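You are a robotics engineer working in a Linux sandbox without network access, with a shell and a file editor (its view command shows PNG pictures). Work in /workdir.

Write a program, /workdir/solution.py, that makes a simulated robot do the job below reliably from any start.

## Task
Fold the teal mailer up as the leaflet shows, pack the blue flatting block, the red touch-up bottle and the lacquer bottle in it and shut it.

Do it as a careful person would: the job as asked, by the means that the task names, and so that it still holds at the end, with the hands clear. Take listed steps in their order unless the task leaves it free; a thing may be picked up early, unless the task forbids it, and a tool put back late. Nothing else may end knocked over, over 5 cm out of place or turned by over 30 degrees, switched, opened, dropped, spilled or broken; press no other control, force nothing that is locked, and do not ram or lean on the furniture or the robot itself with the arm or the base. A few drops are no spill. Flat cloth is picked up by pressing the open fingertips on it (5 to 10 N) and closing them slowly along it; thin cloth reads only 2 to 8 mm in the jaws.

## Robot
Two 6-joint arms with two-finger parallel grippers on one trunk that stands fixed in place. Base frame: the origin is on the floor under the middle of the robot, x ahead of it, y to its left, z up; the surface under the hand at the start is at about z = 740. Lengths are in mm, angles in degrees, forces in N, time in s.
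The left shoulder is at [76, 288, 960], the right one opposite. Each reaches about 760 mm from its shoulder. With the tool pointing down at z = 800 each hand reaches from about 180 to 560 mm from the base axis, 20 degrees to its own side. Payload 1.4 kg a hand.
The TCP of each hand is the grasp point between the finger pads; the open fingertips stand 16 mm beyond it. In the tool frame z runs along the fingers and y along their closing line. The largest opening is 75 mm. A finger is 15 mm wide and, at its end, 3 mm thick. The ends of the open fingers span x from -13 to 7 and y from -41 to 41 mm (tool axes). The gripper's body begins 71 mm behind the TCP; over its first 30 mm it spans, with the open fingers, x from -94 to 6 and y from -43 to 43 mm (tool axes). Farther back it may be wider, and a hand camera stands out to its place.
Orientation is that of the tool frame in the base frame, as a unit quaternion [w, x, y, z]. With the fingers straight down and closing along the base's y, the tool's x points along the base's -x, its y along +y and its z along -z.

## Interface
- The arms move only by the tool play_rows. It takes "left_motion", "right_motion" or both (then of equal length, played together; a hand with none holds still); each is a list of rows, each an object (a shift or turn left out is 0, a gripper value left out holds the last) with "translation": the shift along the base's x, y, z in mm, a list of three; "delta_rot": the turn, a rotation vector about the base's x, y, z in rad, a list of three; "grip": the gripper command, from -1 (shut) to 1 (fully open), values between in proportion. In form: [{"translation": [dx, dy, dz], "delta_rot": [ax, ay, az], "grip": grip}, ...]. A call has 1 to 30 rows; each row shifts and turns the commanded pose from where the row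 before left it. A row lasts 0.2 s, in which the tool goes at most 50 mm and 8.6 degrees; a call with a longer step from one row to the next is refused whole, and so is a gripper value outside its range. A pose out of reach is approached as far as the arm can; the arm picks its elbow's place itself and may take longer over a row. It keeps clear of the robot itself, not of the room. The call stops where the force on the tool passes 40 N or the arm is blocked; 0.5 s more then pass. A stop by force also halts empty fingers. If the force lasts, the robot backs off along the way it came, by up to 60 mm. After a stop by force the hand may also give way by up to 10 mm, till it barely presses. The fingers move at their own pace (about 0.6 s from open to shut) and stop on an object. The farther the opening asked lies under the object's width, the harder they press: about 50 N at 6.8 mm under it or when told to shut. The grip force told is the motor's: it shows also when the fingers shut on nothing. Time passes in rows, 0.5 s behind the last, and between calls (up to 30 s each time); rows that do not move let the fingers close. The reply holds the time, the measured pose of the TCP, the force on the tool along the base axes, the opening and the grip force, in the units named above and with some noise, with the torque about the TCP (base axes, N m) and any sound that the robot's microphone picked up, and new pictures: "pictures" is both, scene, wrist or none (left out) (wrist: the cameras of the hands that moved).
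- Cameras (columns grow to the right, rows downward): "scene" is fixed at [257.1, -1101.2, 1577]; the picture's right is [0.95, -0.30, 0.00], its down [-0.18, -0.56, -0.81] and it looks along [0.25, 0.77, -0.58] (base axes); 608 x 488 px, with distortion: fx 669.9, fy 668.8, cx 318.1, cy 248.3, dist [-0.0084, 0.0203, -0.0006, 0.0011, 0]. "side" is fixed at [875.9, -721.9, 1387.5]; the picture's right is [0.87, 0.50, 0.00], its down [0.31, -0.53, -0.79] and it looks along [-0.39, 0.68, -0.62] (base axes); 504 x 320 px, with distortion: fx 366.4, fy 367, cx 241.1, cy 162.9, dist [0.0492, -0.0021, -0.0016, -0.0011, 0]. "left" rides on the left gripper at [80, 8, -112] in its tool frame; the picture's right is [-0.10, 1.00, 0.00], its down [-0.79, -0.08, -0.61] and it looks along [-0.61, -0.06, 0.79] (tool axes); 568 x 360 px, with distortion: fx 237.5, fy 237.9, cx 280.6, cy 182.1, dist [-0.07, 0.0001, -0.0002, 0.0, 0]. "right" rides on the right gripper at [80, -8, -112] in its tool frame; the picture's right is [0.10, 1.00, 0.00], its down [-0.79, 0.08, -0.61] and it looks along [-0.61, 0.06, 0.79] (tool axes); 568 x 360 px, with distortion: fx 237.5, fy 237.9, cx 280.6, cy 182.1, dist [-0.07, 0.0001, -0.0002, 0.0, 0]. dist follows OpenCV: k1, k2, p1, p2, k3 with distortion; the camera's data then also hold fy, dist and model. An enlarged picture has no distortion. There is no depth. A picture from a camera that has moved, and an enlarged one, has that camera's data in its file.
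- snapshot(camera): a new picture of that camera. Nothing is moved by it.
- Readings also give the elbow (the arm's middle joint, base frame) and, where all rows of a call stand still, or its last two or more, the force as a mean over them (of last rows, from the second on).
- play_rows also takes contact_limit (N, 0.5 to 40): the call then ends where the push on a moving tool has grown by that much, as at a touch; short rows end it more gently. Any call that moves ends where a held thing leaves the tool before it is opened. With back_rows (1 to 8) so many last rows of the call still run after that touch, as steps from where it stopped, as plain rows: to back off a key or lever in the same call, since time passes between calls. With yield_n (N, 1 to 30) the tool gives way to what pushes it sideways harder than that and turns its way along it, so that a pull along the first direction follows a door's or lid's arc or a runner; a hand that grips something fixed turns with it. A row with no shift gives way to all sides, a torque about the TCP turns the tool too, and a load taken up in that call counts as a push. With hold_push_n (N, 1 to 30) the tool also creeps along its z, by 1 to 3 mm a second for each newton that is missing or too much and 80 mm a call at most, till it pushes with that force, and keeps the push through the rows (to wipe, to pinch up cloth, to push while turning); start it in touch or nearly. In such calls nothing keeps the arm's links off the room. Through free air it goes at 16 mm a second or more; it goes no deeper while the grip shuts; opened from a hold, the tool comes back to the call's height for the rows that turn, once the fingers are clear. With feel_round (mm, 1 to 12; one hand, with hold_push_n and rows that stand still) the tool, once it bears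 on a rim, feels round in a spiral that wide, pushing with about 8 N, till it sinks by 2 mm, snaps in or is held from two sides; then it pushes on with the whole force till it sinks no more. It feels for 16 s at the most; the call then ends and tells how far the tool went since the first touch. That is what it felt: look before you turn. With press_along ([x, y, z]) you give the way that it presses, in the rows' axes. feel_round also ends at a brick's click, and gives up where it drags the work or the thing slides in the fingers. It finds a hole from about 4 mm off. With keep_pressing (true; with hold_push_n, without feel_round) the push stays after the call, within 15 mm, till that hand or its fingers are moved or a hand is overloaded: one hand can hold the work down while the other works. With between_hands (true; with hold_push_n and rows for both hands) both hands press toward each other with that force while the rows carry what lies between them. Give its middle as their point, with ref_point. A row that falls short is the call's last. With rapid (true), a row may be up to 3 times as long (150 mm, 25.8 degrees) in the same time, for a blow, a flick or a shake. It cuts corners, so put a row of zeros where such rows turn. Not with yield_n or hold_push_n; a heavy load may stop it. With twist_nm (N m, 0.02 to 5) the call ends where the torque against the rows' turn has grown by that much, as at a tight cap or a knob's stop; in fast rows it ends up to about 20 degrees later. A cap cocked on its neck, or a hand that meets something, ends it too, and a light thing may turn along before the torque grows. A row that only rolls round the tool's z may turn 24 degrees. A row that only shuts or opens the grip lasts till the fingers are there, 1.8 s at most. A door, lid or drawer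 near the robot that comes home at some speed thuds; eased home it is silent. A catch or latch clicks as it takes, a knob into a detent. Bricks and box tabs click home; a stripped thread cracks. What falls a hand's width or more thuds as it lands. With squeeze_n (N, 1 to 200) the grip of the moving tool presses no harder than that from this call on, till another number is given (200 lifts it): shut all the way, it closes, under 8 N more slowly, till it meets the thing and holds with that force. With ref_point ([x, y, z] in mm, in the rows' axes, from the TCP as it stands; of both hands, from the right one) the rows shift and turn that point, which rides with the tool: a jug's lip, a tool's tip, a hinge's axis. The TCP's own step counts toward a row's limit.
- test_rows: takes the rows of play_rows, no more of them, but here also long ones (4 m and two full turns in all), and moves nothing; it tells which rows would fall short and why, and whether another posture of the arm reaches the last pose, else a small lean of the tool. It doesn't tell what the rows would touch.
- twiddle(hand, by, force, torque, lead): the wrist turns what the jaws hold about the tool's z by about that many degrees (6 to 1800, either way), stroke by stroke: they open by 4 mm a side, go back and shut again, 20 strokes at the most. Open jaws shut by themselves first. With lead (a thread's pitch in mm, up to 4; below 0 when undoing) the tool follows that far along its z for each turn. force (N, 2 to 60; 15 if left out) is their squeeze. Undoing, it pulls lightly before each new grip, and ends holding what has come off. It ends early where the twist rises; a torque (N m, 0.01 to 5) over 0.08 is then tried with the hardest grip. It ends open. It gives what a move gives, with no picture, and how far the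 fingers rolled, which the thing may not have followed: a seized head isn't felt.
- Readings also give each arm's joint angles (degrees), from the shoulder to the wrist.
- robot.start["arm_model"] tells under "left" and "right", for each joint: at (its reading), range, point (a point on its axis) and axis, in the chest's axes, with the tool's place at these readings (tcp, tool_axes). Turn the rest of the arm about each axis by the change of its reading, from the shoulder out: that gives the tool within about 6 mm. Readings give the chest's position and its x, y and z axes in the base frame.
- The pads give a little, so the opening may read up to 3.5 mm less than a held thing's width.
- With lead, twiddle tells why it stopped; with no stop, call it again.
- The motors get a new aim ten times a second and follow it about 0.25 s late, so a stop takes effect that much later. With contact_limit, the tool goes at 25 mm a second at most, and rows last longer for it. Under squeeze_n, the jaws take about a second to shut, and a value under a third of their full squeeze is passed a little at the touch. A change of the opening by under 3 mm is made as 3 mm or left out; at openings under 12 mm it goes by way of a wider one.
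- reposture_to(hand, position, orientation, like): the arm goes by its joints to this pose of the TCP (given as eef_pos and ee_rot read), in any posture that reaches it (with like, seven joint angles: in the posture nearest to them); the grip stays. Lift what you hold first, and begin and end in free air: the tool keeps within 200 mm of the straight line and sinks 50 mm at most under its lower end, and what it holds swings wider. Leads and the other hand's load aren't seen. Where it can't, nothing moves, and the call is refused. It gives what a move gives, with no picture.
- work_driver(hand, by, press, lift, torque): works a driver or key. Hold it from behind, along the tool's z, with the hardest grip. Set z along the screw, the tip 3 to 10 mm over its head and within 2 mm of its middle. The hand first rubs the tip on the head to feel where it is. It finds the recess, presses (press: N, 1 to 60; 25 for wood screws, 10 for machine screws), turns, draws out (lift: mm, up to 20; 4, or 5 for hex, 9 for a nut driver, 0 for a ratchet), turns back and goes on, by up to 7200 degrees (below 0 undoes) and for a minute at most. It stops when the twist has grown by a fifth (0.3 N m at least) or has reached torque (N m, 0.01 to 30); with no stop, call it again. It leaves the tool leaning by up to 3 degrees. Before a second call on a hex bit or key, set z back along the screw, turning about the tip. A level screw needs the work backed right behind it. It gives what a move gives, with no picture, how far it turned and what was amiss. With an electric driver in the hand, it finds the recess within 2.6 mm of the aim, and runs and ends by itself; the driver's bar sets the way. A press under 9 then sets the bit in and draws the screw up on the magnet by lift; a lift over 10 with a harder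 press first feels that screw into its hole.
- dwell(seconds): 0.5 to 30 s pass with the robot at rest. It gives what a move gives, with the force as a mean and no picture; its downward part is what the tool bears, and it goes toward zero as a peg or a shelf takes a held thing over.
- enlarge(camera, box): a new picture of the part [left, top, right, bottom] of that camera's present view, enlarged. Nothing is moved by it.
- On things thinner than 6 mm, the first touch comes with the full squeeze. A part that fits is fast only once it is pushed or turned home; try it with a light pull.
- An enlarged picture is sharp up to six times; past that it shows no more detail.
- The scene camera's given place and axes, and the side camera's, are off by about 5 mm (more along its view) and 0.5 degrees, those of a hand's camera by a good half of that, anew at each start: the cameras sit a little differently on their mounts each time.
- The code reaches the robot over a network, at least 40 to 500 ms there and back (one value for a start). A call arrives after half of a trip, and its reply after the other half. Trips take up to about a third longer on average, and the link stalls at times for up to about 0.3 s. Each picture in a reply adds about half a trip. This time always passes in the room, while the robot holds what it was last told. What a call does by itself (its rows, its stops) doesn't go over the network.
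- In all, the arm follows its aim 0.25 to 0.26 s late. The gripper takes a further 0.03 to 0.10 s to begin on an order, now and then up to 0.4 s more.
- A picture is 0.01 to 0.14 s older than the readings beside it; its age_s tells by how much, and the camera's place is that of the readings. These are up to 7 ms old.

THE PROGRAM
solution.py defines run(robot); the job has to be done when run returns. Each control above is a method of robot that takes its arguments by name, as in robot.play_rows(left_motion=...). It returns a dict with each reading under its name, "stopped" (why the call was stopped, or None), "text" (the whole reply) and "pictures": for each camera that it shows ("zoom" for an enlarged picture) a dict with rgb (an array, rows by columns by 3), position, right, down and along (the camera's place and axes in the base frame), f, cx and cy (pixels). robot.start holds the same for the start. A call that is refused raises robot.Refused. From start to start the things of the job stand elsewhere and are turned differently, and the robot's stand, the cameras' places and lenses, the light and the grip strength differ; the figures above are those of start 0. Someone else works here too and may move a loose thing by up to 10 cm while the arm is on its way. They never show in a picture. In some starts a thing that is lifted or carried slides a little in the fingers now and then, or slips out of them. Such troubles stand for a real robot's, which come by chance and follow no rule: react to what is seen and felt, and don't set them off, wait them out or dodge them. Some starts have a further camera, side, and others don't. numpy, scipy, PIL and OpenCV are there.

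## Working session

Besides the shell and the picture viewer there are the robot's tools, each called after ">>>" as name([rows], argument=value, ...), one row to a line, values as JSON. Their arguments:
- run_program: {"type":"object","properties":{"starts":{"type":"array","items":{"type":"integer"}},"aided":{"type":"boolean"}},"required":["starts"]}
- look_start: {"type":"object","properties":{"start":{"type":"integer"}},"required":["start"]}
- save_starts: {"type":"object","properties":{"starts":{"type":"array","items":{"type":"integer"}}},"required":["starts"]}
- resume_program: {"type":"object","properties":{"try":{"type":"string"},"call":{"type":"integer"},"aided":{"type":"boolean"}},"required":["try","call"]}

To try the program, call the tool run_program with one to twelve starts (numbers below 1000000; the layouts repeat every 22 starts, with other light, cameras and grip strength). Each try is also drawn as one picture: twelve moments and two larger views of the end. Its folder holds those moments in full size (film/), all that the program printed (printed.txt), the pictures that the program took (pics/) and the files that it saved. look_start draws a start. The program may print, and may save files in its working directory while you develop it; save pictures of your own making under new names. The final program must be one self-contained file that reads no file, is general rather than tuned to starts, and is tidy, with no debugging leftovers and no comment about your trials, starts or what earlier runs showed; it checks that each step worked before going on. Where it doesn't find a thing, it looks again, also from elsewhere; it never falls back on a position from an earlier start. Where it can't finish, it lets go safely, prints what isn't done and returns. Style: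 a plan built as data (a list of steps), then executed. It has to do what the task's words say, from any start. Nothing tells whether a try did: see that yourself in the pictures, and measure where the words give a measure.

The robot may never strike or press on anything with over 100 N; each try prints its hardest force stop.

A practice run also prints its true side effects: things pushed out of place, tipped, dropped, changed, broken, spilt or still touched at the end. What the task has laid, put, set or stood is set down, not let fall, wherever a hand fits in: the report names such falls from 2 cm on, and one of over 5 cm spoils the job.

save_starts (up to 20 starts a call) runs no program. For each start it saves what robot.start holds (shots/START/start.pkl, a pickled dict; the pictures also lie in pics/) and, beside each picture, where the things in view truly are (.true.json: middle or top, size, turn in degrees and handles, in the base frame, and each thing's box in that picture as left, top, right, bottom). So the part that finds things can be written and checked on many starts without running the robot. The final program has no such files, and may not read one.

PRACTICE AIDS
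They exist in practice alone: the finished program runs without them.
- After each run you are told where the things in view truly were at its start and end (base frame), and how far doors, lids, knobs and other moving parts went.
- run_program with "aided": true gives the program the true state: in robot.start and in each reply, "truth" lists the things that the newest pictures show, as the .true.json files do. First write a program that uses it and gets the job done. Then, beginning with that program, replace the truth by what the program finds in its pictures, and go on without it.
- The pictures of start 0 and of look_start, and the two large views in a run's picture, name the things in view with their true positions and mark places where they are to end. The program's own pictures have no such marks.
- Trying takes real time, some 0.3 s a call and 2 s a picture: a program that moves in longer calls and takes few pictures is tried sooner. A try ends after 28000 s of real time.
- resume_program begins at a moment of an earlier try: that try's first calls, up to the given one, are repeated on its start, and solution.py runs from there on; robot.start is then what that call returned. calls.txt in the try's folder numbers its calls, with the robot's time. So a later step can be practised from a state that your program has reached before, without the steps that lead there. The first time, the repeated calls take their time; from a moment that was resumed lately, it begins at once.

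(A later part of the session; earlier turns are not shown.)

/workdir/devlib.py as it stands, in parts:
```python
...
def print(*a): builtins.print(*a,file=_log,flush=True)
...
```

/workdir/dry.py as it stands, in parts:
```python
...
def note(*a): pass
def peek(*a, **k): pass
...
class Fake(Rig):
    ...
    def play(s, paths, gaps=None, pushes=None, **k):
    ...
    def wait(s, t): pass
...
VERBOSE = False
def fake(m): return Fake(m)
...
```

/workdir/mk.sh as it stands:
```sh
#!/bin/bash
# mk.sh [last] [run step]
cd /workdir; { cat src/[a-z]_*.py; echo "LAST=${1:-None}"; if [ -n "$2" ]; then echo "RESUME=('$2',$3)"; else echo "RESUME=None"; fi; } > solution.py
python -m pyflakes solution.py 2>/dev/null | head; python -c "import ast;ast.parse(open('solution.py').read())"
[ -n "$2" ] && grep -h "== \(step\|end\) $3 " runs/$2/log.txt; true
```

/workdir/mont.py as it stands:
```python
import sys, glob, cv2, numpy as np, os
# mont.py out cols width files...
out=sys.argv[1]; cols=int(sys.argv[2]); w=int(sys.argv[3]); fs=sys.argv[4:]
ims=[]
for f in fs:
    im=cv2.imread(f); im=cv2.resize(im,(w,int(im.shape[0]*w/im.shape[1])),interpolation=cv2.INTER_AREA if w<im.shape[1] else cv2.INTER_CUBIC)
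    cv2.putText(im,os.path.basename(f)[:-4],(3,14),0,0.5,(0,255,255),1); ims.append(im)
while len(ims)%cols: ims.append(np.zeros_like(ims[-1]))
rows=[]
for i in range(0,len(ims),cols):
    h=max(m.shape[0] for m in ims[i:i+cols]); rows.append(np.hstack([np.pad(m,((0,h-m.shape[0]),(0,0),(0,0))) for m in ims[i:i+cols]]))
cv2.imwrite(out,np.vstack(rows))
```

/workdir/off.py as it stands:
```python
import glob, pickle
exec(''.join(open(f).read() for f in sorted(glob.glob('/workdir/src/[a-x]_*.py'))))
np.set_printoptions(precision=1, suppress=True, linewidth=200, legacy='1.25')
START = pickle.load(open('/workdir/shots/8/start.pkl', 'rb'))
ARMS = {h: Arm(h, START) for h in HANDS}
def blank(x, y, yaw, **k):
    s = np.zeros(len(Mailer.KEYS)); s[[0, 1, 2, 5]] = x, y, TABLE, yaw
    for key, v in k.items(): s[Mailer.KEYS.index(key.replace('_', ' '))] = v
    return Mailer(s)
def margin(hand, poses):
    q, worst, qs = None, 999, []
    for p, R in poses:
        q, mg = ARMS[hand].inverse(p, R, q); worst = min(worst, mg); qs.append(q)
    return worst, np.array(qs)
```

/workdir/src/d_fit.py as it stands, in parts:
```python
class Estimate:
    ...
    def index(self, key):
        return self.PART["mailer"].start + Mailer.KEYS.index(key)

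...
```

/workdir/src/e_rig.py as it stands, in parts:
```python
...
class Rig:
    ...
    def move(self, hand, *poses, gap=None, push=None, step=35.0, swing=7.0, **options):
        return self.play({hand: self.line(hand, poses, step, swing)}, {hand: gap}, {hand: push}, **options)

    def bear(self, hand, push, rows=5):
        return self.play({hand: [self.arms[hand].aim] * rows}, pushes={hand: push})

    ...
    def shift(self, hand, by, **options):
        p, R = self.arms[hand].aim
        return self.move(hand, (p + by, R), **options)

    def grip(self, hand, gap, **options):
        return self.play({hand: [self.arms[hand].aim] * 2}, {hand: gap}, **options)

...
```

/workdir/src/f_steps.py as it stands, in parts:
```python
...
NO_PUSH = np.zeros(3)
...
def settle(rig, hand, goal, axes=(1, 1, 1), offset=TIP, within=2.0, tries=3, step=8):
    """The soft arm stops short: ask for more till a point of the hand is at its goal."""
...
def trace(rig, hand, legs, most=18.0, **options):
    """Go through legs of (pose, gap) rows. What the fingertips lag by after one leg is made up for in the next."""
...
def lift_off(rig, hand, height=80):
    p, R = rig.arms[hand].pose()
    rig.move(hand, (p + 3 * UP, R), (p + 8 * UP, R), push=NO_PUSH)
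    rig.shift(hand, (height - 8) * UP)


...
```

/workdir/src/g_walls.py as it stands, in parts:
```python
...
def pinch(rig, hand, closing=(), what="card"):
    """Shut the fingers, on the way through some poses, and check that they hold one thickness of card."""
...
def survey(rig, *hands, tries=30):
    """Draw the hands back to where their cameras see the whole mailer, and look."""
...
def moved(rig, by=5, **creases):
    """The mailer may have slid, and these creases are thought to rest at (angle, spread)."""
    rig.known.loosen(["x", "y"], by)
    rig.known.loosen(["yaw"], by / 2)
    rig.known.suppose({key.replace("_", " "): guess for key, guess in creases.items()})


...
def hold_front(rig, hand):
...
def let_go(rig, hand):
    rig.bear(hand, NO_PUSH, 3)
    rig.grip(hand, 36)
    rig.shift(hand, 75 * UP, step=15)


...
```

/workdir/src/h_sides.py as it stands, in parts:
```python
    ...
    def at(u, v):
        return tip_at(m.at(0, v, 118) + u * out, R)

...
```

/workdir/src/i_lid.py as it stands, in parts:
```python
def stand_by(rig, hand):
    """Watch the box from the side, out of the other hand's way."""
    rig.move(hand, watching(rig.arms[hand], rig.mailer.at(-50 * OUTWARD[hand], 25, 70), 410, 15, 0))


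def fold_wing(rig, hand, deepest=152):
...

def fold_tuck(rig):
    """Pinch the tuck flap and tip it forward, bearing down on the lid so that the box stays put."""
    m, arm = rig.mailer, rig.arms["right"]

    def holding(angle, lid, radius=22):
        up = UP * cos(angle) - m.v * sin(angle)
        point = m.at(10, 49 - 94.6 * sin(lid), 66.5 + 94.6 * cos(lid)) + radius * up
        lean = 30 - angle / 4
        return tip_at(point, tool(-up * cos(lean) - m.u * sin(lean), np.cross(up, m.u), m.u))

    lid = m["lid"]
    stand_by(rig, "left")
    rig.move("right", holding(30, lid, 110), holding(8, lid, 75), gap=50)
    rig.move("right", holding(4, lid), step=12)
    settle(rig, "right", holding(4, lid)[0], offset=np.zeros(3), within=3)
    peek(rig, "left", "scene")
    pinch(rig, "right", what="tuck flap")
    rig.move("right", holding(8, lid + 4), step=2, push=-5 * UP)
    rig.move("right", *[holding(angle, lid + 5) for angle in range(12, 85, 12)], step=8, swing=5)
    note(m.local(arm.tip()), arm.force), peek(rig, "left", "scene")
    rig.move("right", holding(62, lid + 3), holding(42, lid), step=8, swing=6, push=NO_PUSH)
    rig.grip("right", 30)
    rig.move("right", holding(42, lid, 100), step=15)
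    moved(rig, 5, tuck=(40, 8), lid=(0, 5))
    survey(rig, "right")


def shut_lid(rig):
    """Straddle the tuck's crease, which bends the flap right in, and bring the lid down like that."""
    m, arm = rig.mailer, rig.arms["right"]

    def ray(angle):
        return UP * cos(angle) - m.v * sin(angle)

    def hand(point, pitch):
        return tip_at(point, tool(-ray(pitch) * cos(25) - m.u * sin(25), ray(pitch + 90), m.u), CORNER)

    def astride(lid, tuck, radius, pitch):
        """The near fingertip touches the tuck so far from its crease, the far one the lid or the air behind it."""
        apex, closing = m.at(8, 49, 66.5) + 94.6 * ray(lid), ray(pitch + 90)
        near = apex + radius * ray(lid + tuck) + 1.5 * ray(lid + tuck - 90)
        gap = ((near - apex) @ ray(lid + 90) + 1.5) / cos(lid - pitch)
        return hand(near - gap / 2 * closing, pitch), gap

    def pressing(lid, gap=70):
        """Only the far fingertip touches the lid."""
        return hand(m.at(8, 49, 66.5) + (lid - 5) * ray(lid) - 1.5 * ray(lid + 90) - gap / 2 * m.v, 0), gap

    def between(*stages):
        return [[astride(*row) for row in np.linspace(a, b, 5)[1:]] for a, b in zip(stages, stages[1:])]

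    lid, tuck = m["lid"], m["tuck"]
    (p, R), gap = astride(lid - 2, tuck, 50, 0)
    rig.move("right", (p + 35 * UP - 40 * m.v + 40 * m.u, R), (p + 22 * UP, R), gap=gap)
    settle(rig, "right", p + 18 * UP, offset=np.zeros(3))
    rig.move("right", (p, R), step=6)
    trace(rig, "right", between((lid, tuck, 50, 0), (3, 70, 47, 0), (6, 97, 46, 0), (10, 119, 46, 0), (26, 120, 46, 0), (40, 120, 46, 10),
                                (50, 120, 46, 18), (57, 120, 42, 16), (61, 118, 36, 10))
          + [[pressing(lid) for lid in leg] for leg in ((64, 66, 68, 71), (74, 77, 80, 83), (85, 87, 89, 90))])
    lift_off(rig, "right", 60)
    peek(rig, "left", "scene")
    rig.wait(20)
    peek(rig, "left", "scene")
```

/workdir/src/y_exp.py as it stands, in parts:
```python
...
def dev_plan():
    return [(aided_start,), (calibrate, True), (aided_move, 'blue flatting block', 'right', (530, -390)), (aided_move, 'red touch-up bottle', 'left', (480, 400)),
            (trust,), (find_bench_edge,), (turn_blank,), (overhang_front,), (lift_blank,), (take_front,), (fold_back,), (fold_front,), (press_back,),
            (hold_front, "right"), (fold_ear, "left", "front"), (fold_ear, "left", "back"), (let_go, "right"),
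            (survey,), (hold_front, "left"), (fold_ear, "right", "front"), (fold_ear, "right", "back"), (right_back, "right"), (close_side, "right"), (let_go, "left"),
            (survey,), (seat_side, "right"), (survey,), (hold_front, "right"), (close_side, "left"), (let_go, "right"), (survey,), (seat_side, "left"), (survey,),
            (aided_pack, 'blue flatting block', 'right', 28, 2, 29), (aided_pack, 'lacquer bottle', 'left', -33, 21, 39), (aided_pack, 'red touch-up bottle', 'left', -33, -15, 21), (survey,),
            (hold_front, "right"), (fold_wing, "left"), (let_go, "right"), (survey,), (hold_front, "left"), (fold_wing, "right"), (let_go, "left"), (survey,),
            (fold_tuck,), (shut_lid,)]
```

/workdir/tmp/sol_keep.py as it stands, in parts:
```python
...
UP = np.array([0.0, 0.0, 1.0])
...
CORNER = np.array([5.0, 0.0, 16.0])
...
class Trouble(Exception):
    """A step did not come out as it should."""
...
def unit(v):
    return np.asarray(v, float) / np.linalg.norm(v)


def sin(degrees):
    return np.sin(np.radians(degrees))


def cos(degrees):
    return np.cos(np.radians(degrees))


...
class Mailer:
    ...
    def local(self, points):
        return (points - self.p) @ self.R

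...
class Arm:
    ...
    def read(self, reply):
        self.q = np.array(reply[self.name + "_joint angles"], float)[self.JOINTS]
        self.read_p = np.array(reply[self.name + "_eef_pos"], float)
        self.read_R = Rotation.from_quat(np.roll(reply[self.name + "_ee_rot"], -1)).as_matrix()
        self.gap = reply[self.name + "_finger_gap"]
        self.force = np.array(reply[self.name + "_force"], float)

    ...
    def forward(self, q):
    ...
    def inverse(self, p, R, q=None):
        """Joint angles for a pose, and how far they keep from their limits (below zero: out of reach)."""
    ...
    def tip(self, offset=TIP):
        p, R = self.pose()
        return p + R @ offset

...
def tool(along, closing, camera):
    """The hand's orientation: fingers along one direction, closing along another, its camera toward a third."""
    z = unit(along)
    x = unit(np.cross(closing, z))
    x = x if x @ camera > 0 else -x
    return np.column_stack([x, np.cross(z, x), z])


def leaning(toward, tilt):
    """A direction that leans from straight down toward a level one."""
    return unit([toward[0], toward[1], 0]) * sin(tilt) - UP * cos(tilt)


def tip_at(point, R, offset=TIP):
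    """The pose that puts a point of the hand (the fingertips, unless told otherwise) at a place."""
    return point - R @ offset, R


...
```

```bash
cd /workdir && python - <<'E'
s=open('src/i_lid.py').read()
i=s.index('def shut_lid')
s=s[:i]+'''def shut_lid(rig):
    """Straddle the tuck's crease, which bends the flap right in, and bring the lid down like that."""
    m = rig.mailer

    def ray(angle):
        return UP * cos(angle) - m.v * sin(angle)

    def astride(lid, tuck, radius, pitch):
        """The near fingertip touches the tuck so far from its crease, the far one the lid."""
        apex = m.at(8, 49, 66.5) + 94.6 * ray(lid)
        near = apex + radius * ray(lid + tuck) + 1.5 * ray(lid + tuck - 90)
        gap = ((near - apex) @ ray(lid + 90) + 1.5) / cos(lid - pitch)
        return np.array([near, near - gap * ray(pitch + 90)])

    def pressing(lid):
        """Only the far fingertip touches the lid."""
        far = m.at(8, 49, 66.5) + (lid - 5) * ray(lid) - 1.5 * ray(lid + 90)
        return np.array([far - 70 * m.v, far])

    def hand(tips):
        closing = unit(tips[0] - tips[1])
        R = tool(np.cross(m.u, closing) * cos(25) - m.u * sin(25), closing, m.u)
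        return tip_at(tips.mean(0), R, CORNER), np.linalg.norm(tips[0] - tips[1])

    lid, tuck = m["lid"], m["tuck"]
    (p, R), gap = hand(astride(lid - 2, tuck, 50, 0))
    rig.move("right", (p + 35 * UP - 40 * m.v + 40 * m.u, R), (p + 22 * UP, R), gap=gap)
    settle(rig, "right", p + 18 * UP, offset=np.zeros(3))
    rig.move("right", (p, R), step=6)
    stages = [astride(*stage) for stage in (
        (lid, tuck, 50, 0), (3, 70, 47, 0), (6, 97, 46, 0), (10, 119, 46, 0), (26, 120, 46, 0), (40, 120, 46, 10),
        (50, 120, 46, 18), (57, 120, 42, 16), (61, 118, 36, 10))] + [pressing(lid) for lid in (65, 73, 82, 90)]
    trace(rig, "right", [[hand(tips) for tips in np.linspace(a, b, 5)[1:]] for a, b in zip(stages, stages[1:])])
    lift_off(rig, "right", 60)
    peek(rig, "left", "scene")
    rig.wait(20)
    peek(rig, "left", "scene")
'''
open('src/i_lid.py','w').write(s)
E
cat > tmp/d1.py <<'E'
exec(open('/workdir/dry.py').read())
k=dict(front=90,back=90,left_wing=95,right_wing=95,tuck=45)
for s in ('left','right'):
    for n in ('outer','top','inner','front_ear','back_ear'): k[s+'_'+n]=90
rig=fake(blank(404,-5,-94,**k)); VERBOSE=True
shut_lid(rig)
E
python tmp/d1.py; ./mk.sh None 058_start8 45
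```

```text
shut_lid                 r mg 15 tip[  3.  37. 223.] 
shut_lid>settle          r mg 16 tip[  3.  37. 219.] 
shut_lid                 r mg 18 tip[  3.  37. 201.] tip:tuck=2
shut_lid>trace           r mg 24 tip[  3.  22. 178.] tip:tuck=-1 fin:tuck=3
shut_lid>trace           r mg 31 tip[  3.  18. 154.] tip:tuck=-1 fin:tuck=-1 tip:lid=0 fin:lid=5
shut_lid>trace           r mg 36 tip[  3.  17. 134.] tip:lid=-0 tip:tuck=-1 fin:lid=-1 fin:tuck=-1 rail:tuck=6
shut_lid>trace           r mg 41 tip[  3.   4. 116.] fin:lid=-1 fin:tuck=-1 rail:tuck=-1
shut_lid>trace           r mg 49 tip[  3.  -5. 103.] fin:lid=8 fin:tuck=-1 rail:tuck=-1
shut_lid>trace           r mg 63 tip[  3. -10.  92.] fin:tuck=-1 rail:tuck=-1
shut_lid>trace           r mg 64 tip[  3. -10.  85.] fin:tuck=-1 rail:tuck=5
shut_lid>trace           r mg 65 tip[  3. -10.  83.] fin:tuck=-1 rail:tuck=-1 body:tuck=10
shut_lid>trace           r mg 54 tip[  3. -40.  95.] fin:tuck=-1 rail:tuck=-1
shut_lid>trace           r mg 55 tip[  3. -51.  90.] fin:tuck=-1 rail:tuck=6
shut_lid>trace           r mg 57 tip[  3. -62.  81.] fin:tuck=-0
shut_lid>trace           r mg 60 tip[  3. -71.  70.] 
shut_lid>lift_off        r mg 61 tip[  3. -71.  78.] 
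shut_lid>lift_off        r mg 50 tip[  3. -71. 130.] 
== end 45 call 479
```

>>> resume_program(try="058_start8", call=479, aided=true)

```text
start 8: the program ran to its end; ended at 936 s after 52 calls; force stops 0; side effects: none; picture: runs/060_start8/film.png
truly, at the start (base frame, mm): teal mailer middle [442.0, 18.0, 741.0], turned 162.0 degrees; blue flatting block middle [456.0, -307.0, 750.0], turned -114.0 degrees; teal mailer inside top [440.0, 15.0, 743.0], turned 162.0 degrees; red touch-up bottle middle [403.0, 218.0, 760.0], turned 129.0 degrees; lacquer bottle middle [560.0, 326.0, 760.0], turned -149.0 degrees; teal mailer right lid wing middle [298.0, -103.0, 741.0], turned to 0.0 degrees (shut 90.0, open 0.0); teal mailer right back ear middle [318.0, -25.0, 741.0], turned to 0.0 degrees (shut 90.0, open 0.0); teal mailer right front ear middle [368.0, 127.0, 741.0], turned to -0.0 degrees (shut 90.0, open 0.0); teal mailer lid middle [391.0, -135.0, 741.0], turned to -0.0 degrees (shut 90.0, open 0.0); teal mailer back wall middle [416.0, -59.0, 741.0], turned to -0.0 degrees (shut 90.0, open 0.0); teal mailer tuck flap middle [367.0, -207.0, 741.0], turned to -0.0 degrees (shut 90.0, open 0.0); teal mailer right wall top middle [295.0, 67.0, 741.0], turned to -0.0 degrees (shut 90.0, open 0.0); teal mailer right outer wall middle [329.0, 56.0, 741.0], turned to -0.0 degrees (shut 90.0, open 0.0); teal mailer right inner wall middle [262.0, 78.0, 741.0], turned to -0.0 degrees (shut 90.0, open 0.0); teal mailer front wall middle [467.0, 95.0, 741.0], turned to 0.0 degrees (shut 90.0, open 0.0); teal mailer left lid wing middle [484.0, -165.0, 741.0], turned to 0.0 degrees (shut 90.0, open 0.0)
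truly, at the end (base frame, mm): teal mailer middle [392.0, 15.0, 741.0], turned -104.0 degrees; blue flatting block middle [377.0, -10.0, 753.0], turned 165.0 degrees; red touch-up bottle middle [388.0, 55.0, 763.0], turned 100.0 degrees; lacquer bottle middle [427.0, 40.0, 763.0], turned -166.0 degrees; teal mailer tuck flap middle [345.0, 26.0, 864.0], turned to 62.3 degrees (shut 90.0, open 0.0); teal mailer lid middle [405.0, 11.0, 840.0], turned to 44.5 degrees (shut 90.0, open 0.0); teal mailer right lid wing middle [373.0, -53.0, 823.0], turned to 101.5 degrees (shut 90.0, open 0.0); teal mailer right wall top middle [371.0, -66.0, 806.0], turned to 90.8 degrees (shut 90.0, open 0.0); teal mailer front wall middle [344.0, 27.0, 774.0], turned to 90.1 degrees (shut 90.0, open 0.0); teal mailer left lid wing middle [407.0, 85.0, 822.0], turned to 96.8 degrees (shut 90.0, open 0.0); teal mailer left wall top middle [412.0, 95.0, 807.0], turned to 89.6 degrees (shut 90.0, open 0.0); teal mailer right inner wall middle [372.0, -62.0, 775.0], turned to 88.6 degrees (shut 90.0, open 0.0); teal mailer right outer wall middle [371.0, -69.0, 774.0], turned to 89.6 degrees (shut 90.0, open 0.0); teal mailer back wall middle [438.0, 3.0, 774.0], turned to 91.2 degrees (shut 90.0, open 0.0); teal mailer left inner wall middle [411.0, 91.0, 775.0], turned to 89.8 degrees (shut 90.0, open 0.0); teal mailer left outer wall middle [413.0, 98.0, 774.0], turned to 89.6 degrees (shut 90.0, open 0.0)
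truly, parts that move: teal mailer right lid wing turns from 90 (shut) to 0 (open) degrees: 0 at the start, 0 to 101.9 on the way, 101.5 at the end; teal mailer right back ear turns from 90 (shut) to 0 (open) degrees: 0 at the start, 0 to 0 on the way, 0 at the end; teal mailer right front ear turns from 90 (shut) to 0 (open) degrees: -0 at the start, -0 to -0 on the way, -0 at the end; teal mailer lid turns from 90 (shut) to 0 (open) degrees: -0 at the start, -0 to 83.6 on the way, 44.5 at the end; teal mailer back wall turns from 90 (shut) to 0 (open) degrees: -0 at the start, -0 to 91.2 on the way, 91.2 at the end; teal mailer tuck flap turns from 90 (shut) to 0 (open) degrees: -0 at the start, -1.2 to 115 on the way, 62.3 at the end; teal mailer right wall top turns from 90 (shut) to 0 (open) degrees: -0 at the start, -0 to 91.4 on the way, 90.8 at the end; teal mailer right outer wall turns from 90 (shut) to 0 (open) degrees: -0 at the start, -0 to 89.6 on the way, 89.6 at the end
```

```bash
cd /workdir && ./lg; ls runs/060*/*.jpg | wc -l
```

```text
--- 060_start8
== step 45 fold_tuck [] call 479
peek 485 [416.0, 1.0, 741.0] y-94.0 t0 back=89 LW=97 RW=102
pinch 2.1
[ 5.2 16.2 162.4] [-1.5 0.4 3.6]
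peek 490 [399.0, 22.0, 750.0] y-112.0 t10 back=90 LW=97 lid=7 RW=102 tuck=86
look 496 [0.35 0.29] [406. 4. 740. 0. -0. -99.4] front=89 back=90 lid=2 tuck=40 LW=81 RW=97 | true [416.0, 8.0, 741.0] y-98.0 t0 back=90 LW=97 RW=102 tuck=42
== step 46 shut_lid [] call 496
lag [ 0.6 -0.7 -3.8] 44.7
peek 502 [416.0, 8.0, 741.0] y-98.0 t0 back=90 LW=97 lid=7 RW=102 tuck=62
lag [ 0.3 1.2 -3.9] 47.8
peek 504 [416.0, 8.0, 741.0] y-98.0 t0 back=90 LW=97 lid=10 RW=102 tuck=90
lag [-0.1 1.9 -5.2] 42.1
peek 506 [416.0, 8.0, 741.0] y-98.0 t0 back=90 LW=97 lid=13 RW=102 tuck=115
lag [-1.1 4.7 -1.8] 45.5
peek 508 [416.0, 8.0, 741.0] y-98.0 t0 back=91 LW=97 lid=30 RW=102 tuck=115
lag [ 7.8 -6.8 -1.1] 48.6
peek 510 [435.0, 13.0, 741.0] y-98.0 t0 back=91 LW=97 lid=47 RW=102 tuck=108
lag [ 8.6 -5.9 -4.6] 48.9
peek 512 [435.0, 13.0, 741.0] y-98.0 t0 back=91 LW=97 lid=53 RW=102 tuck=109
lag [ 7. -6.9 -9.7] 49.4
peek 514 [435.0, 13.0, 741.0] y-98.0 t0 back=91 LW=97 lid=53 RW=102 tuck=109
lag [ 6.7 -5.8 -11.3] 52.8
peek 516 [435.0, 13.0, 741.0] y-98.0 t0 back=91 LW=97 lid=54 RW=102 tuck=103
lag [ 1.1 -6.9 0. ] 71.0
peek 518 [416.0, 10.0, 741.0] y-101.0 t0 back=91 LW=97 lid=57 RW=102 tuck=75
lag [ 2.9 -7.3 0.5] 71.0
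peek 520 [410.0, 11.0, 741.0] y-102.0 t0 back=91 LW=97 lid=66 RW=102 tuck=64
lag [ 2.6 -5.1 -2.1] 71.0
peek 522 [399.0, 12.0, 741.0] y-103.0 t0 back=91 LW=97 lid=73 RW=102 tuck=64
lag [ 3.7 -5.3 -4.4] 71.0
peek 524 [394.0, 14.0, 741.0] y-104.0 t0 back=91 LW=97 lid=84 RW=102 tuck=62
peek 528 [392.0, 15.0, 741.0] y-104.0 t0 back=91 LW=97 lid=44 RW=102 tuck=62
peek 531 [392.0, 15.0, 741.0] y-104.0 t0 back=91 LW=97 lid=44 RW=102 tuck=62
== end 47 call 531
22
```

```bash
cd /workdir && python mont.py m.jpg 4 480 runs/060*/v490_scene.jpg runs/060*/v50[2468]_scene.jpg runs/060*/v51[02468]_scene.jpg runs/060*/v520_scene.jpg runs/060*/v524_scene.jpg
```

```text
(no output)
```

View /workdir/m.jpg

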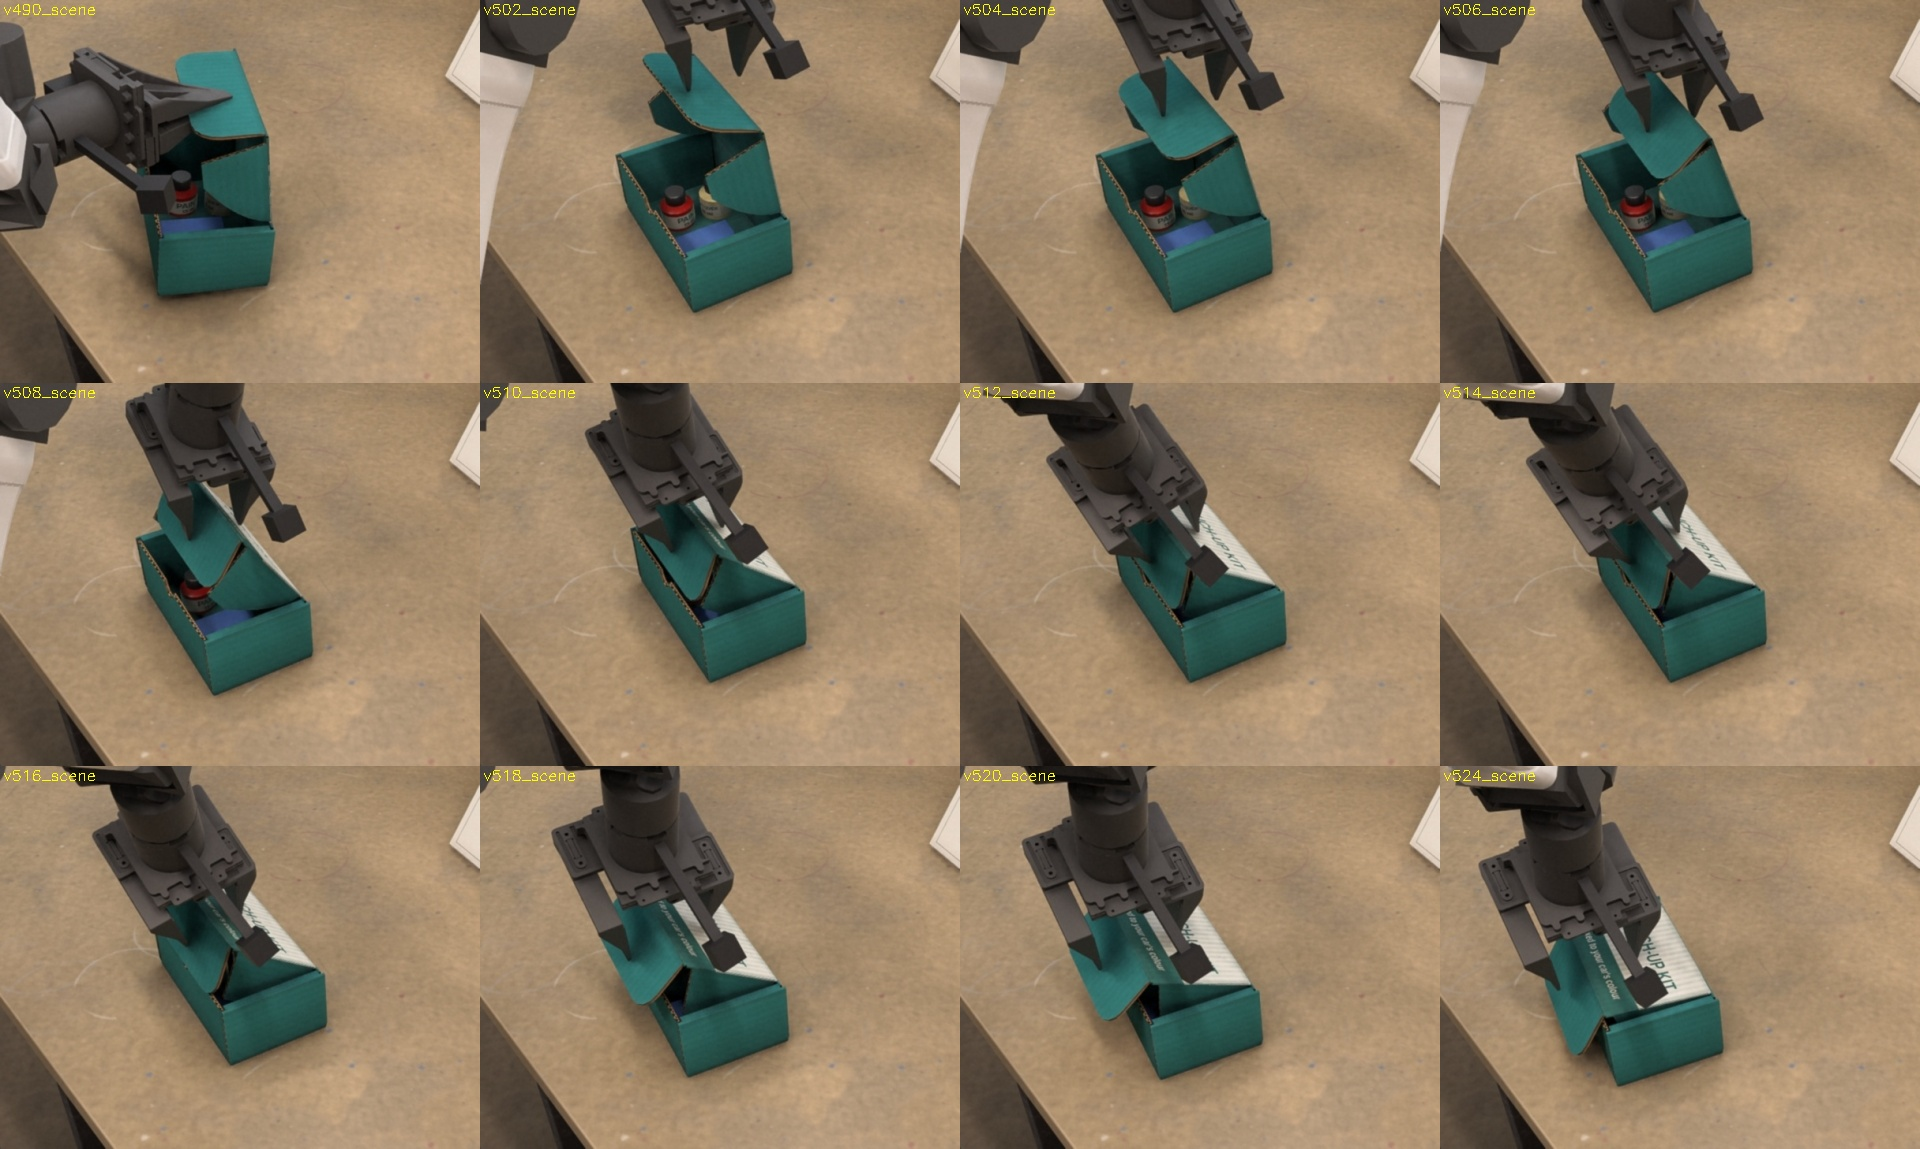

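```bash
cd /workdir && cat > tmp/d2.py <<'E'
exec(open('/workdir/dry.py').read())
for X in (360,404,440):
  for yaw in (-100,-90,-80):
    m=blank(X,0,yaw)
    out=[]
    for lean in (10,15,20,25,30):
        def holding(angle, lid, radius=22):
            up = UP * cos(angle) - m.v * sin(angle)
            point = m.at(10, 49 - 94.6 * sin(lid), 66.5 + 94.6 * cos(lid)) + radius * up
            return tip_at(point, tool(-up * cos(lean) - m.u * sin(lean), np.cross(up, m.u), m.u))
        out.append([round(margin('right',[holding(8,0,75)])[0])]+[round(margin('right',[holding(a,4) for a in range(4,b,8)])[0]) for b in (20,70,85)])
    print(X,yaw,out)
E
python tmp/d2.py
```

```text
360 -100 [[12, 20, 20, 20], [19, 27, 27, 18], [26, 33, 33, 13], [32, 39, 35, 8], [38, 45, 31, 4]]
360 -90 [[11, 18, 18, 14], [17, 24, 24, 9], [23, 30, 30, 5], [29, 35, 30, 2], [34, 40, 26, -2]]
360 -80 [[10, 17, 17, 7], [15, 21, 21, 3], [20, 26, 26, 0], [24, 30, 26, -3], [28, 34, 23, -5]]
404 -100 [[2, 12, 12, 12], [12, 20, 20, 18], [20, 27, 27, 14], [27, 34, 34, 10], [34, 41, 37, 7]]
404 -90 [[1, 10, 10, 10], [10, 17, 17, 12], [17, 23, 23, 8], [23, 29, 29, 5], [28, 34, 33, 2]]
404 -80 [[-1, 7, 7, 7], [7, 13, 13, 6], [12, 18, 18, 4], [17, 23, 23, 2], [22, 27, 27, 0]]
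440 -100 [[-90, -90, -90, -90], [-90, 11, 11, 11], [12, 20, 20, 16], [21, 28, 28, 13], [29, 35, 35, 10]]
440 -90 [[-90, -90, -90, -90], [-90, 5, 5, 5], [6, 15, 15, 11], [15, 22, 22, 9], [22, 28, 28, 6]]
440 -80 [[-90, -90, -104, -109], [-90, -90, -90, -90], [-90, 7, 7, 7], [7, 13, 13, 6], [13, 18, 18, 4]]
```

```bash
cd /workdir && python - <<'E'
s=open('src/i_lid.py').read()
i=s.index('def fold_tuck')
s=s[:i]+'''def forward(m, angle):
    """The direction that is tipped so far from upright toward the box's front."""
    return UP * cos(angle) - m.v * sin(angle)


def along_lid(m, lid, radius=94.6):
    return m.at(8, 49, 66.5) + radius * forward(m, lid)


def fold_tuck(rig):
    """Pinch the tuck flap and tip it forward, bearing down on the lid so that the box stays put."""
    m, arm = rig.mailer, rig.arms["right"]

    def holding(angle, lid, radius=22):
        up = forward(m, angle)
        return tip_at(along_lid(m, lid) + radius * up, tool(-up * cos(23) - m.u * sin(23), np.cross(up, m.u), m.u))

    lid = m["lid"]
    stand_by(rig, "left")
    rig.move("right", holding(30, lid, 110), holding(8, lid, 75), gap=50)
    rig.move("right", holding(4, lid), step=12)
    settle(rig, "right", holding(4, lid)[0], offset=np.zeros(3), within=3)
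    pinch(rig, "right", what="tuck flap")
    rig.move("right", holding(8, lid + 4), step=2, push=-5 * UP)
    rig.move("right", *[holding(angle, lid + 5) for angle in range(20, 81, 12)], step=8, swing=5)
    note(m.local(arm.tip()), arm.force), peek(rig, "scene")
    rig.move("right", holding(60, lid + 3), holding(40, lid), step=8, swing=6, push=NO_PUSH)
    rig.grip("right", 30)
    rig.move("right", holding(40, lid, 100), step=15)
    moved(rig, 5, tuck=(40, 8), lid=(0, 5))
    survey(rig, "right")


def astride(m, lid, tuck, radius, pitch):
    """Where the fingertips are when the near one touches the tuck so far from its crease, the far one the lid."""
    apex = along_lid(m, lid)
    near = apex + radius * forward(m, lid + tuck) + 1.5 * forward(m, lid + tuck - 90)
    gap = ((near - apex) @ forward(m, lid + 90) + 1.5) / cos(lid - pitch)
    return np.array([near, near - gap * forward(m, pitch + 90)])


def spanning(m, tips):
    """The right hand's pose and opening that put its fingertips at two points."""
    closing = unit(tips[0] - tips[1])
    R = tool(np.cross(m.u, closing) * cos(25) - m.u * sin(25), closing, m.u)
    return tip_at(tips.mean(0), R, CORNER), np.linalg.norm(tips[0] - tips[1])


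def straddle(rig, stages):
    """Lower the open right hand to the first pair of fingertip places, then take it through the others."""
    m = rig.mailer
    (p, R), gap = spanning(m, stages[0])
    clear = along_lid(m, m["lid"])[2] + 35 - stages[0][1][2]
    rig.move("right", (p + (clear + 10) * UP - 40 * m.v + 40 * m.u, R), (p + clear * UP, R), gap=gap)
    rig.move("right", (p + 20 * UP, R), step=15)
    settle(rig, "right", p + 16 * UP, offset=np.zeros(3))
    trace(rig, "right", [[spanning(m, tips) for tips in np.linspace(a, b, 5)[1:]]
                         for a, b in zip([stages[0] + 16 * UP] + stages, stages)])


def crease_tuck(rig):
    """Squeeze the tuck flat against the lid, so that it springs back to a little past square."""
    m, arm = rig.mailer, rig.arms["right"]
    straddle(rig, [astride(m, *stage) for stage in (
        (m["lid"] - 2, m["tuck"], 50, 0), (1, 70, 47, 0), (2, 97, 46, 0), (3, 122, 45, 0), (3, 148, 44, 0))])
    rig.grip("right", 0, squeeze_n=15)
    note(arm.gap), peek(rig, "scene")
    if not 3 < arm.gap < 16:
        raise Trouble("the right hand missed the tuck flap")
    rig.wait(25)
    rig.play({"right": [spanning(m, astride(m, 0, tuck, 46, 0) + [0 * UP, 5 * m.v])[0] for tuck in (160, 140, 120, 100)]},
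             {"right": [22, 38, 54, 64]}, squeeze_n=200)
    rig.shift("right", 85 * UP, step=15)
    moved(rig, 3, tuck=(103, 8), lid=(0, 5))
    survey(rig, "right")


def shut_lid(rig):
    """Straddle the tuck's crease, which keeps the flap bent in, and bring the lid down like that."""
    m = rig.mailer

    def pressing(lid):
        far = along_lid(m, lid, lid - 5) - 1.5 * forward(m, lid + 90)
        return np.array([far - 70 * m.v, far])

    wide = astride(m, m["lid"], 108, 48, 0) + [-8 * m.v, 8 * m.v]
    straddle(rig, [wide] + [astride(m, *stage) for stage in (
        (10, 112, 46, 0), (26, 114, 46, 0), (40, 116, 46, 8), (50, 117, 46, 16), (57, 117, 42, 16), (63, 115, 34, 10))]
        + [pressing(lid) for lid in (67, 75, 83, 90)])
    lift_off(rig, "right", 60)
    peek(rig, "left", "scene")
    rig.wait(20)
    peek(rig, "left", "scene")
'''
open('src/i_lid.py','w').write(s)
s=open('src/y_exp.py').read()
s=s.replace('''(survey,),
            (hold_front, "right"), (fold_wing, "left")''','''(survey,), (fold_tuck,), (crease_tuck,),
            (hold_front, "right"), (fold_wing, "left")''').replace('''(fold_tuck,), (shut_lid,)]''','''(shut_lid,)]''')
open('src/y_exp.py','w').write(s)
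E
cat > tmp/d1.py <<'E'
exec(open('/workdir/dry.py').read())
k=dict(front=90,back=90,left_wing=0,right_wing=0,tuck=103,lid=2)
for s in ('left','right'):
    for n in ('outer','top','inner','front_ear','back_ear'): k[s+'_'+n]=90
rig=fake(blank(404,-5,-94,**k))
survey(rig); hold_front(rig,'right'); fold_wing(rig,'left'); let_go(rig,'right'); survey(rig); hold_front(rig,'left'); fold_wing(rig,'right')
E
python tmp/d1.py; ./mk.sh 39 058_start8 37
```

```text
hold_front               r mg 34 tip[ 40. -49. 104.] fin:HAND=39 rail:HAND=36 fin:tuck=4
hold_front               r mg 56 tip[ 40. -49.  29.] fin:tuck=-1 rail:HAND=42 rail:tuck=-1 fin:RT=8 fin:RI=8
hold_front>pinch         r mg 56 tip[ 40. -49.  29.] tip:front=-0 fin:front=-0 fin:RT=8 fin:RI=8 rail:tuck=-1
hold_front               r mg 56 tip[ 40. -49.  29.] tip:front=-0 fin:front=-0 fin:RT=8 fin:RI=8 rail:tuck=-1
fold_wing                l mg 38 tip[-112.   32.  116.] fin:LW=-1 tip:LW=-1
fold_wing                l mg 37 tip[-98.  15. 116.] fin:LW=6
fold_wing                l mg 23 tip[-56.  12. 116.] fin:tuck=6
fold_wing                l mg 19 tip[-40.  26. 116.] fin:tuck=-1 fin:LW=-1 fin:lid=8
fold_wing                l mg 20 tip[-103.   15.  116.] fin:tuck=-1 fin:LW=3
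let_go                   r mg 56 tip[ 40. -49.  29.] tip:front=-0 fin:front=-0 fin:RT=8 fin:RI=8 rail:tuck=-1
let_go                   r mg 56 tip[ 40. -49.  29.] fin:tuck=-1 fin:RT=8 fin:RI=8 rail:tuck=-1
let_go                   r mg 57 tip[ 40. -49. 104.] fin:tuck=-1 rail:tuck=-1
hold_front               l mg 33 tip[-40. -49. 104.] fin:tuck=6
hold_front               l mg 56 tip[-40. -49.  29.] fin:tuck=-1 fin:LW=-1 rail:tuck=-1 rail:LW=-1 fin:LT=8 fin:LI=8
hold_front>pinch         l mg 61 tip[-40. -49.  29.] tip:front=-0 fin:front=-0 fin:LT=8 fin:LI=8 rail:tuck=-1 rail:LW=-1
hold_front               l mg 61 tip[-40. -49.  29.] tip:front=-0 fin:front=-0 fin:LT=8 fin:LI=8 rail:tuck=-1 rail:LW=-1
fold_wing                r mg 34 tip[112.  32. 116.] fin:RW=0 tip:RW=-1
fold_wing                r mg 27 tip[ 98.  15. 116.] fin:RW=8
fold_wing                r mg 14 tip[ 56.  12. 116.] fin:tuck=7
fold_wing                r mg 11 tip[ 40.  26. 116.] fin:tuck=-1 fin:RW=-0
fold_wing                r mg 12 tip[103.  15. 116.] fin:tuck=-1 fin:RW=5
== step 37 hold_front [right] call 421
```

```bash
cd /workdir && python - <<'E'
s=open('src/i_lid.py').read()
i=s.index('def crease_tuck')
s=s[:i]+'''def back_up(rig):
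    """Stand the left hand's fingertips behind the back wall, so that the box cannot slide away."""
    m = rig.mailer
    R = tool(leaning(m.u - 0.15 * m.v, 60), UP, -m.v)

    def at(u, v, w=28):
        return tip_at(m.at(u, v, w), R, CORNER)

    rig.move("left", at(-170, 60, 130), at(-90, 90, 60), at(-14, 72), gap=0)
    settle(rig, "left", m.at(-14, 64, 28), offset=CORNER)
    rig.shift("left", -12 * m.v, step=3)
    note(m.local(rig.arms["left"].tip(CORNER)))


def shut_lid(rig):
    """Straddle the tuck's crease, which bends the flap right in, and bring the lid down like that."""
    m = rig.mailer

    def pressing(lid):
        far = along_lid(m, lid, lid - 5) - 1.5 * forward(m, lid + 90)
        return np.array([far - 70 * m.v, far])

    straddle(rig, [astride(m, *stage) for stage in (
        (m["lid"] - 2, m["tuck"], 50, 0), (3, 70, 47, 0), (8, 97, 46, 0), (22, 112, 46, 0), (38, 118, 46, 4), (50, 120, 46, 10),
        (57, 119, 42, 12), (64, 116, 34, 8))] + [pressing(lid) for lid in (68, 76, 84, 91)])
    rig.bear("right", -8 * UP)
    peek(rig, "scene")
    rig.wait(25)
    lift_off(rig, "right", 60)
    peek(rig, "scene")
    rig.wait(20)
    peek(rig, "scene")
'''
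s=s.replace("return m.at(8, 49, 66.5) + radius","return m.at(-8, 49, 66.5) + radius")
open('src/i_lid.py','w').write(s)
s=open('src/y_exp.py').read()
s=s.replace('''(survey,), (fold_tuck,), (crease_tuck,),
''','''(survey,),
''').replace('''(shut_lid,)]''','''(fold_tuck,), (back_up,), (shut_lid,)]''')
open('src/y_exp.py','w').write(s)
E
cat > tmp/d1.py <<'E'
exec(open('/workdir/dry.py').read())
k=dict(front=90,back=90,left_wing=95,right_wing=95,tuck=40,lid=2)
for s in ('left','right'):
    for n in ('outer','top','inner','front_ear','back_ear'): k[s+'_'+n]=90
rig=fake(blank(404,-5,-94,**k)); VERBOSE=True
fold_tuck(rig); back_up(rig); shut_lid(rig)
E
python tmp/d1.py | sed -E 's/ (fin|tip|rail):(tuck|lid)=[-0-9]+//g'; ./mk.sh None 058_start8 45
```

```text
fold_tuck>stand_by       l mg 19 tip[-159. -160.  215.] 
fold_tuck                r mg 19 tip[ -8.  35. 235.] fin:HAND=38 rail:HAND=44
fold_tuck                r mg 23 tip[ -8.  44. 183.]
fold_tuck>pinch          r mg 27 tip[ -8.  44. 183.] 
fold_tuck                r mg 29 tip[ -8.  36. 182.]
fold_tuck                r mg 19 tip[ -8.  16. 164.]
fold_tuck                r mg 31 tip[ -8.  32. 178.]
fold_tuck                r mg 64 tip[ -8.  32. 178.] 
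fold_tuck                r mg 64 tip[ -8. -19. 238.] rail:HAND=19 fin:HAND=25
fold_tuck>survey         r mg 29 tip[139. -75. 167.] fin:HAND=32 rail:HAND=27
back_up                  l mg-90 tip[-13.  77.  28.] 
back_up>settle           l mg 28 tip[-13.  69.  28.] 
back_up                  l mg 28 tip[-13.  57.  28.] fin:back=2 tip:back=0 fin:LW=9 rail:LW=9
shut_lid>straddle        r mg 20 tip[-13.  39. 198.]
shut_lid>straddle        r mg 13 tip[-13.  39. 223.] 
straddle>settle          r mg 14 tip[-13.  39. 219.] 
straddle>trace           r mg 15 tip[-13.  39. 203.]
straddle>trace           r mg 21 tip[-13.  22. 178.]
straddle>trace           r mg 30 tip[-13.  15. 152.]
straddle>trace           r mg 37 tip[-13.   4. 125.]
straddle>trace           r mg 45 tip[-13.  -4. 104.]
straddle>trace           r mg 55 tip[-13.  -6.  89.]
straddle>trace           r mg 64 tip[-13.  -8.  84.]
straddle>trace           r mg 62 tip[-13.  -9.  80.] body:tuck=7
straddle>trace           r mg 54 tip[-13. -44.  94.]
straddle>trace           r mg 55 tip[-13. -55.  87.]
straddle>trace           r mg 57 tip[-13. -64.  78.]
straddle>trace           r mg 60 tip[-13. -72.  69.] 
shut_lid                 r mg 62 tip[-13. -72.  69.] 
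shut_lid>lift_off        r mg 61 tip[-13. -72.  77.] 
shut_lid>lift_off        r mg 50 tip[-13. -72. 129.] 
== end 45 call 479
```

```bash
cd /workdir && cat > tmp/d2.py <<'E'
exec(open('/workdir/dry.py').read())
for X,Y,yaw in ((404,-5,-94),(380,10,-100),(430,0,-85)):
  m=blank(X,Y,yaw)
  for tilt in (45,50,60):
    for back in (0.15,0.05):
      R = tool(leaning(m.u - back * m.v, tilt), UP, -m.v)
      out=[]
      for p in ((-170,60,130),(-170,60,60),(-90,90,60),(-14,72,28)):
        q,mg=ARMS['left'].inverse(*tip_at(m.at(*p),R,CORNER)); out.append((round(mg),q.round().astype(int).tolist()))
      print(X,tilt,back,out)
print(ARMS['left'].limits)
E
python tmp/d2.py | head -14
```

```text
404 45 0.15 [(5, [3, 62, 45, 83, 46, -14]), (17, [3, 66, 53, 71, 46, -14]), (15, [12, 76, 32, 73, 45, -1]), (35, [20, 73, 47, 53, 46, 11])]
404 45 0.05 [(16, [2, 55, 57, 72, 45, -7]), (27, [2, 60, 64, 61, 45, -7]), (30, [11, 67, 50, 58, 45, 6]), (44, [20, 66, 60, 41, 46, 18])]
404 50 0.15 [(2, [2, 65, 42, 86, 41, -17]), (14, [2, 69, 50, 74, 41, -17]), (14, [10, 78, 30, 74, 40, -3]), (37, [19, 74, 48, 51, 40, 10])]
404 50 0.05 [(14, [1, 57, 56, 74, 40, -9]), (26, [1, 63, 62, 62, 40, -9]), (31, [10, 68, 51, 57, 40, 5]), (39, [19, 67, 62, 38, 41, 18])]
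404 60 0.15 [(-8, [0, 73, 32, 96, 32, -25]), (3, [0, 78, 38, 85, 32, -25]), (-90, [8, 89, 14, 84, 30, -8]), (28, [17, 76, 49, 48, 30, 9])]
404 60 0.05 [(9, [-1, 62, 53, 79, 31, -16]), (19, [-1, 69, 56, 69, 31, -16]), (28, [8, 72, 50, 56, 30, 2]), (29, [17, 69, 65, 30, 31, 19])]
380 45 0.15 [(-5, [3, 67, 34, 93, 47, -21]), (8, [3, 70, 45, 80, 47, -21]), (7, [12, 79, 26, 81, 45, -9]), (31, [21, 71, 50, 57, 45, 3])]
380 45 0.05 [(6, [2, 60, 49, 82, 46, -15]), (18, [2, 64, 57, 70, 46, -15]), (22, [12, 69, 47, 66, 45, -2]), (43, [20, 65, 62, 45, 45, 10])]
380 50 0.15 [(-11, [2, 73, 27, 99, 43, -25]), (2, [2, 75, 38, 86, 43, -25]), (-90, [11, 88, 12, 88, 41, -12]), (31, [20, 73, 49, 57, 40, 2])]
380 50 0.05 [(3, [1, 62, 47, 85, 41, -18]), (15, [1, 67, 53, 73, 41, -18]), (22, [10, 71, 46, 66, 40, -4]), (38, [19, 66, 63, 44, 40, 10])]
380 60 0.15 [(-90, [0, 84, 12, 88, 35, -34]), (-90, [0, 84, 26, 88, 35, -34]), (-90, [9, 91, 11, 88, 31, -16]), (28, [18, 78, 45, 59, 30, -2])]
380 60 0.05 [(-7, [-1, 70, 38, 95, 33, -27]), (4, [-1, 76, 42, 84, 33, -27]), (17, [8, 77, 40, 71, 30, -9]), (28, [17, 69, 63, 41, 30, 8])]
430 45 0.15 [(19, [0, 52, 63, 69, 45, -5]), (31, [0, 58, 69, 57, 45, -5]), (31, [9, 67, 51, 57, 45, 7]), (45, [17, 69, 55, 43, 47, 19])]
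430 45 0.05 [(29, [-1, 47, 72, 59, 45, 2]), (40, [-1, 54, 77, 48, 45, 2]), (42, [8, 61, 63, 46, 46, 15]), (46, [17, 64, 66, 32, 48, 26])]
```

```bash
cd /workdir && sed -i 's/R = tool(leaning(m.u - 0.15 \* m.v, 60), UP, -m.v)/R = tool(leaning(m.u - 0.05 * m.v, 52), UP + 0.25 * m.v, -m.v)/; s/at(-170, 60, 130), at(-90, 90, 60), at(-14, 72)/at(-170, 0, 110), at(-150, 72, 60), at(-14, 72)/' src/i_lid.py && python tmp/d1.py | grep back_up; ./mk.sh None 058_start8 45
```

```text
back_up                  l mg 26 tip[-15.  77.  27.] 
back_up>settle           l mg 37 tip[-15.  69.  27.] fin:back=9 fin:LBE=9 fin:LO=8
back_up                  l mg 37 tip[-15.  57.  27.] fin:back=-1 fin:LBE=-0 fin:LO=-0 fin:lid=3 fin:LW=3 fin:LT=8 fin:LI=1 rail:LO=6 rail:LT=7 tip:back=-1 rail:back=9 rail:lid=7 rail:LBE=10 rail:LW=7
== end 45 call 479
```

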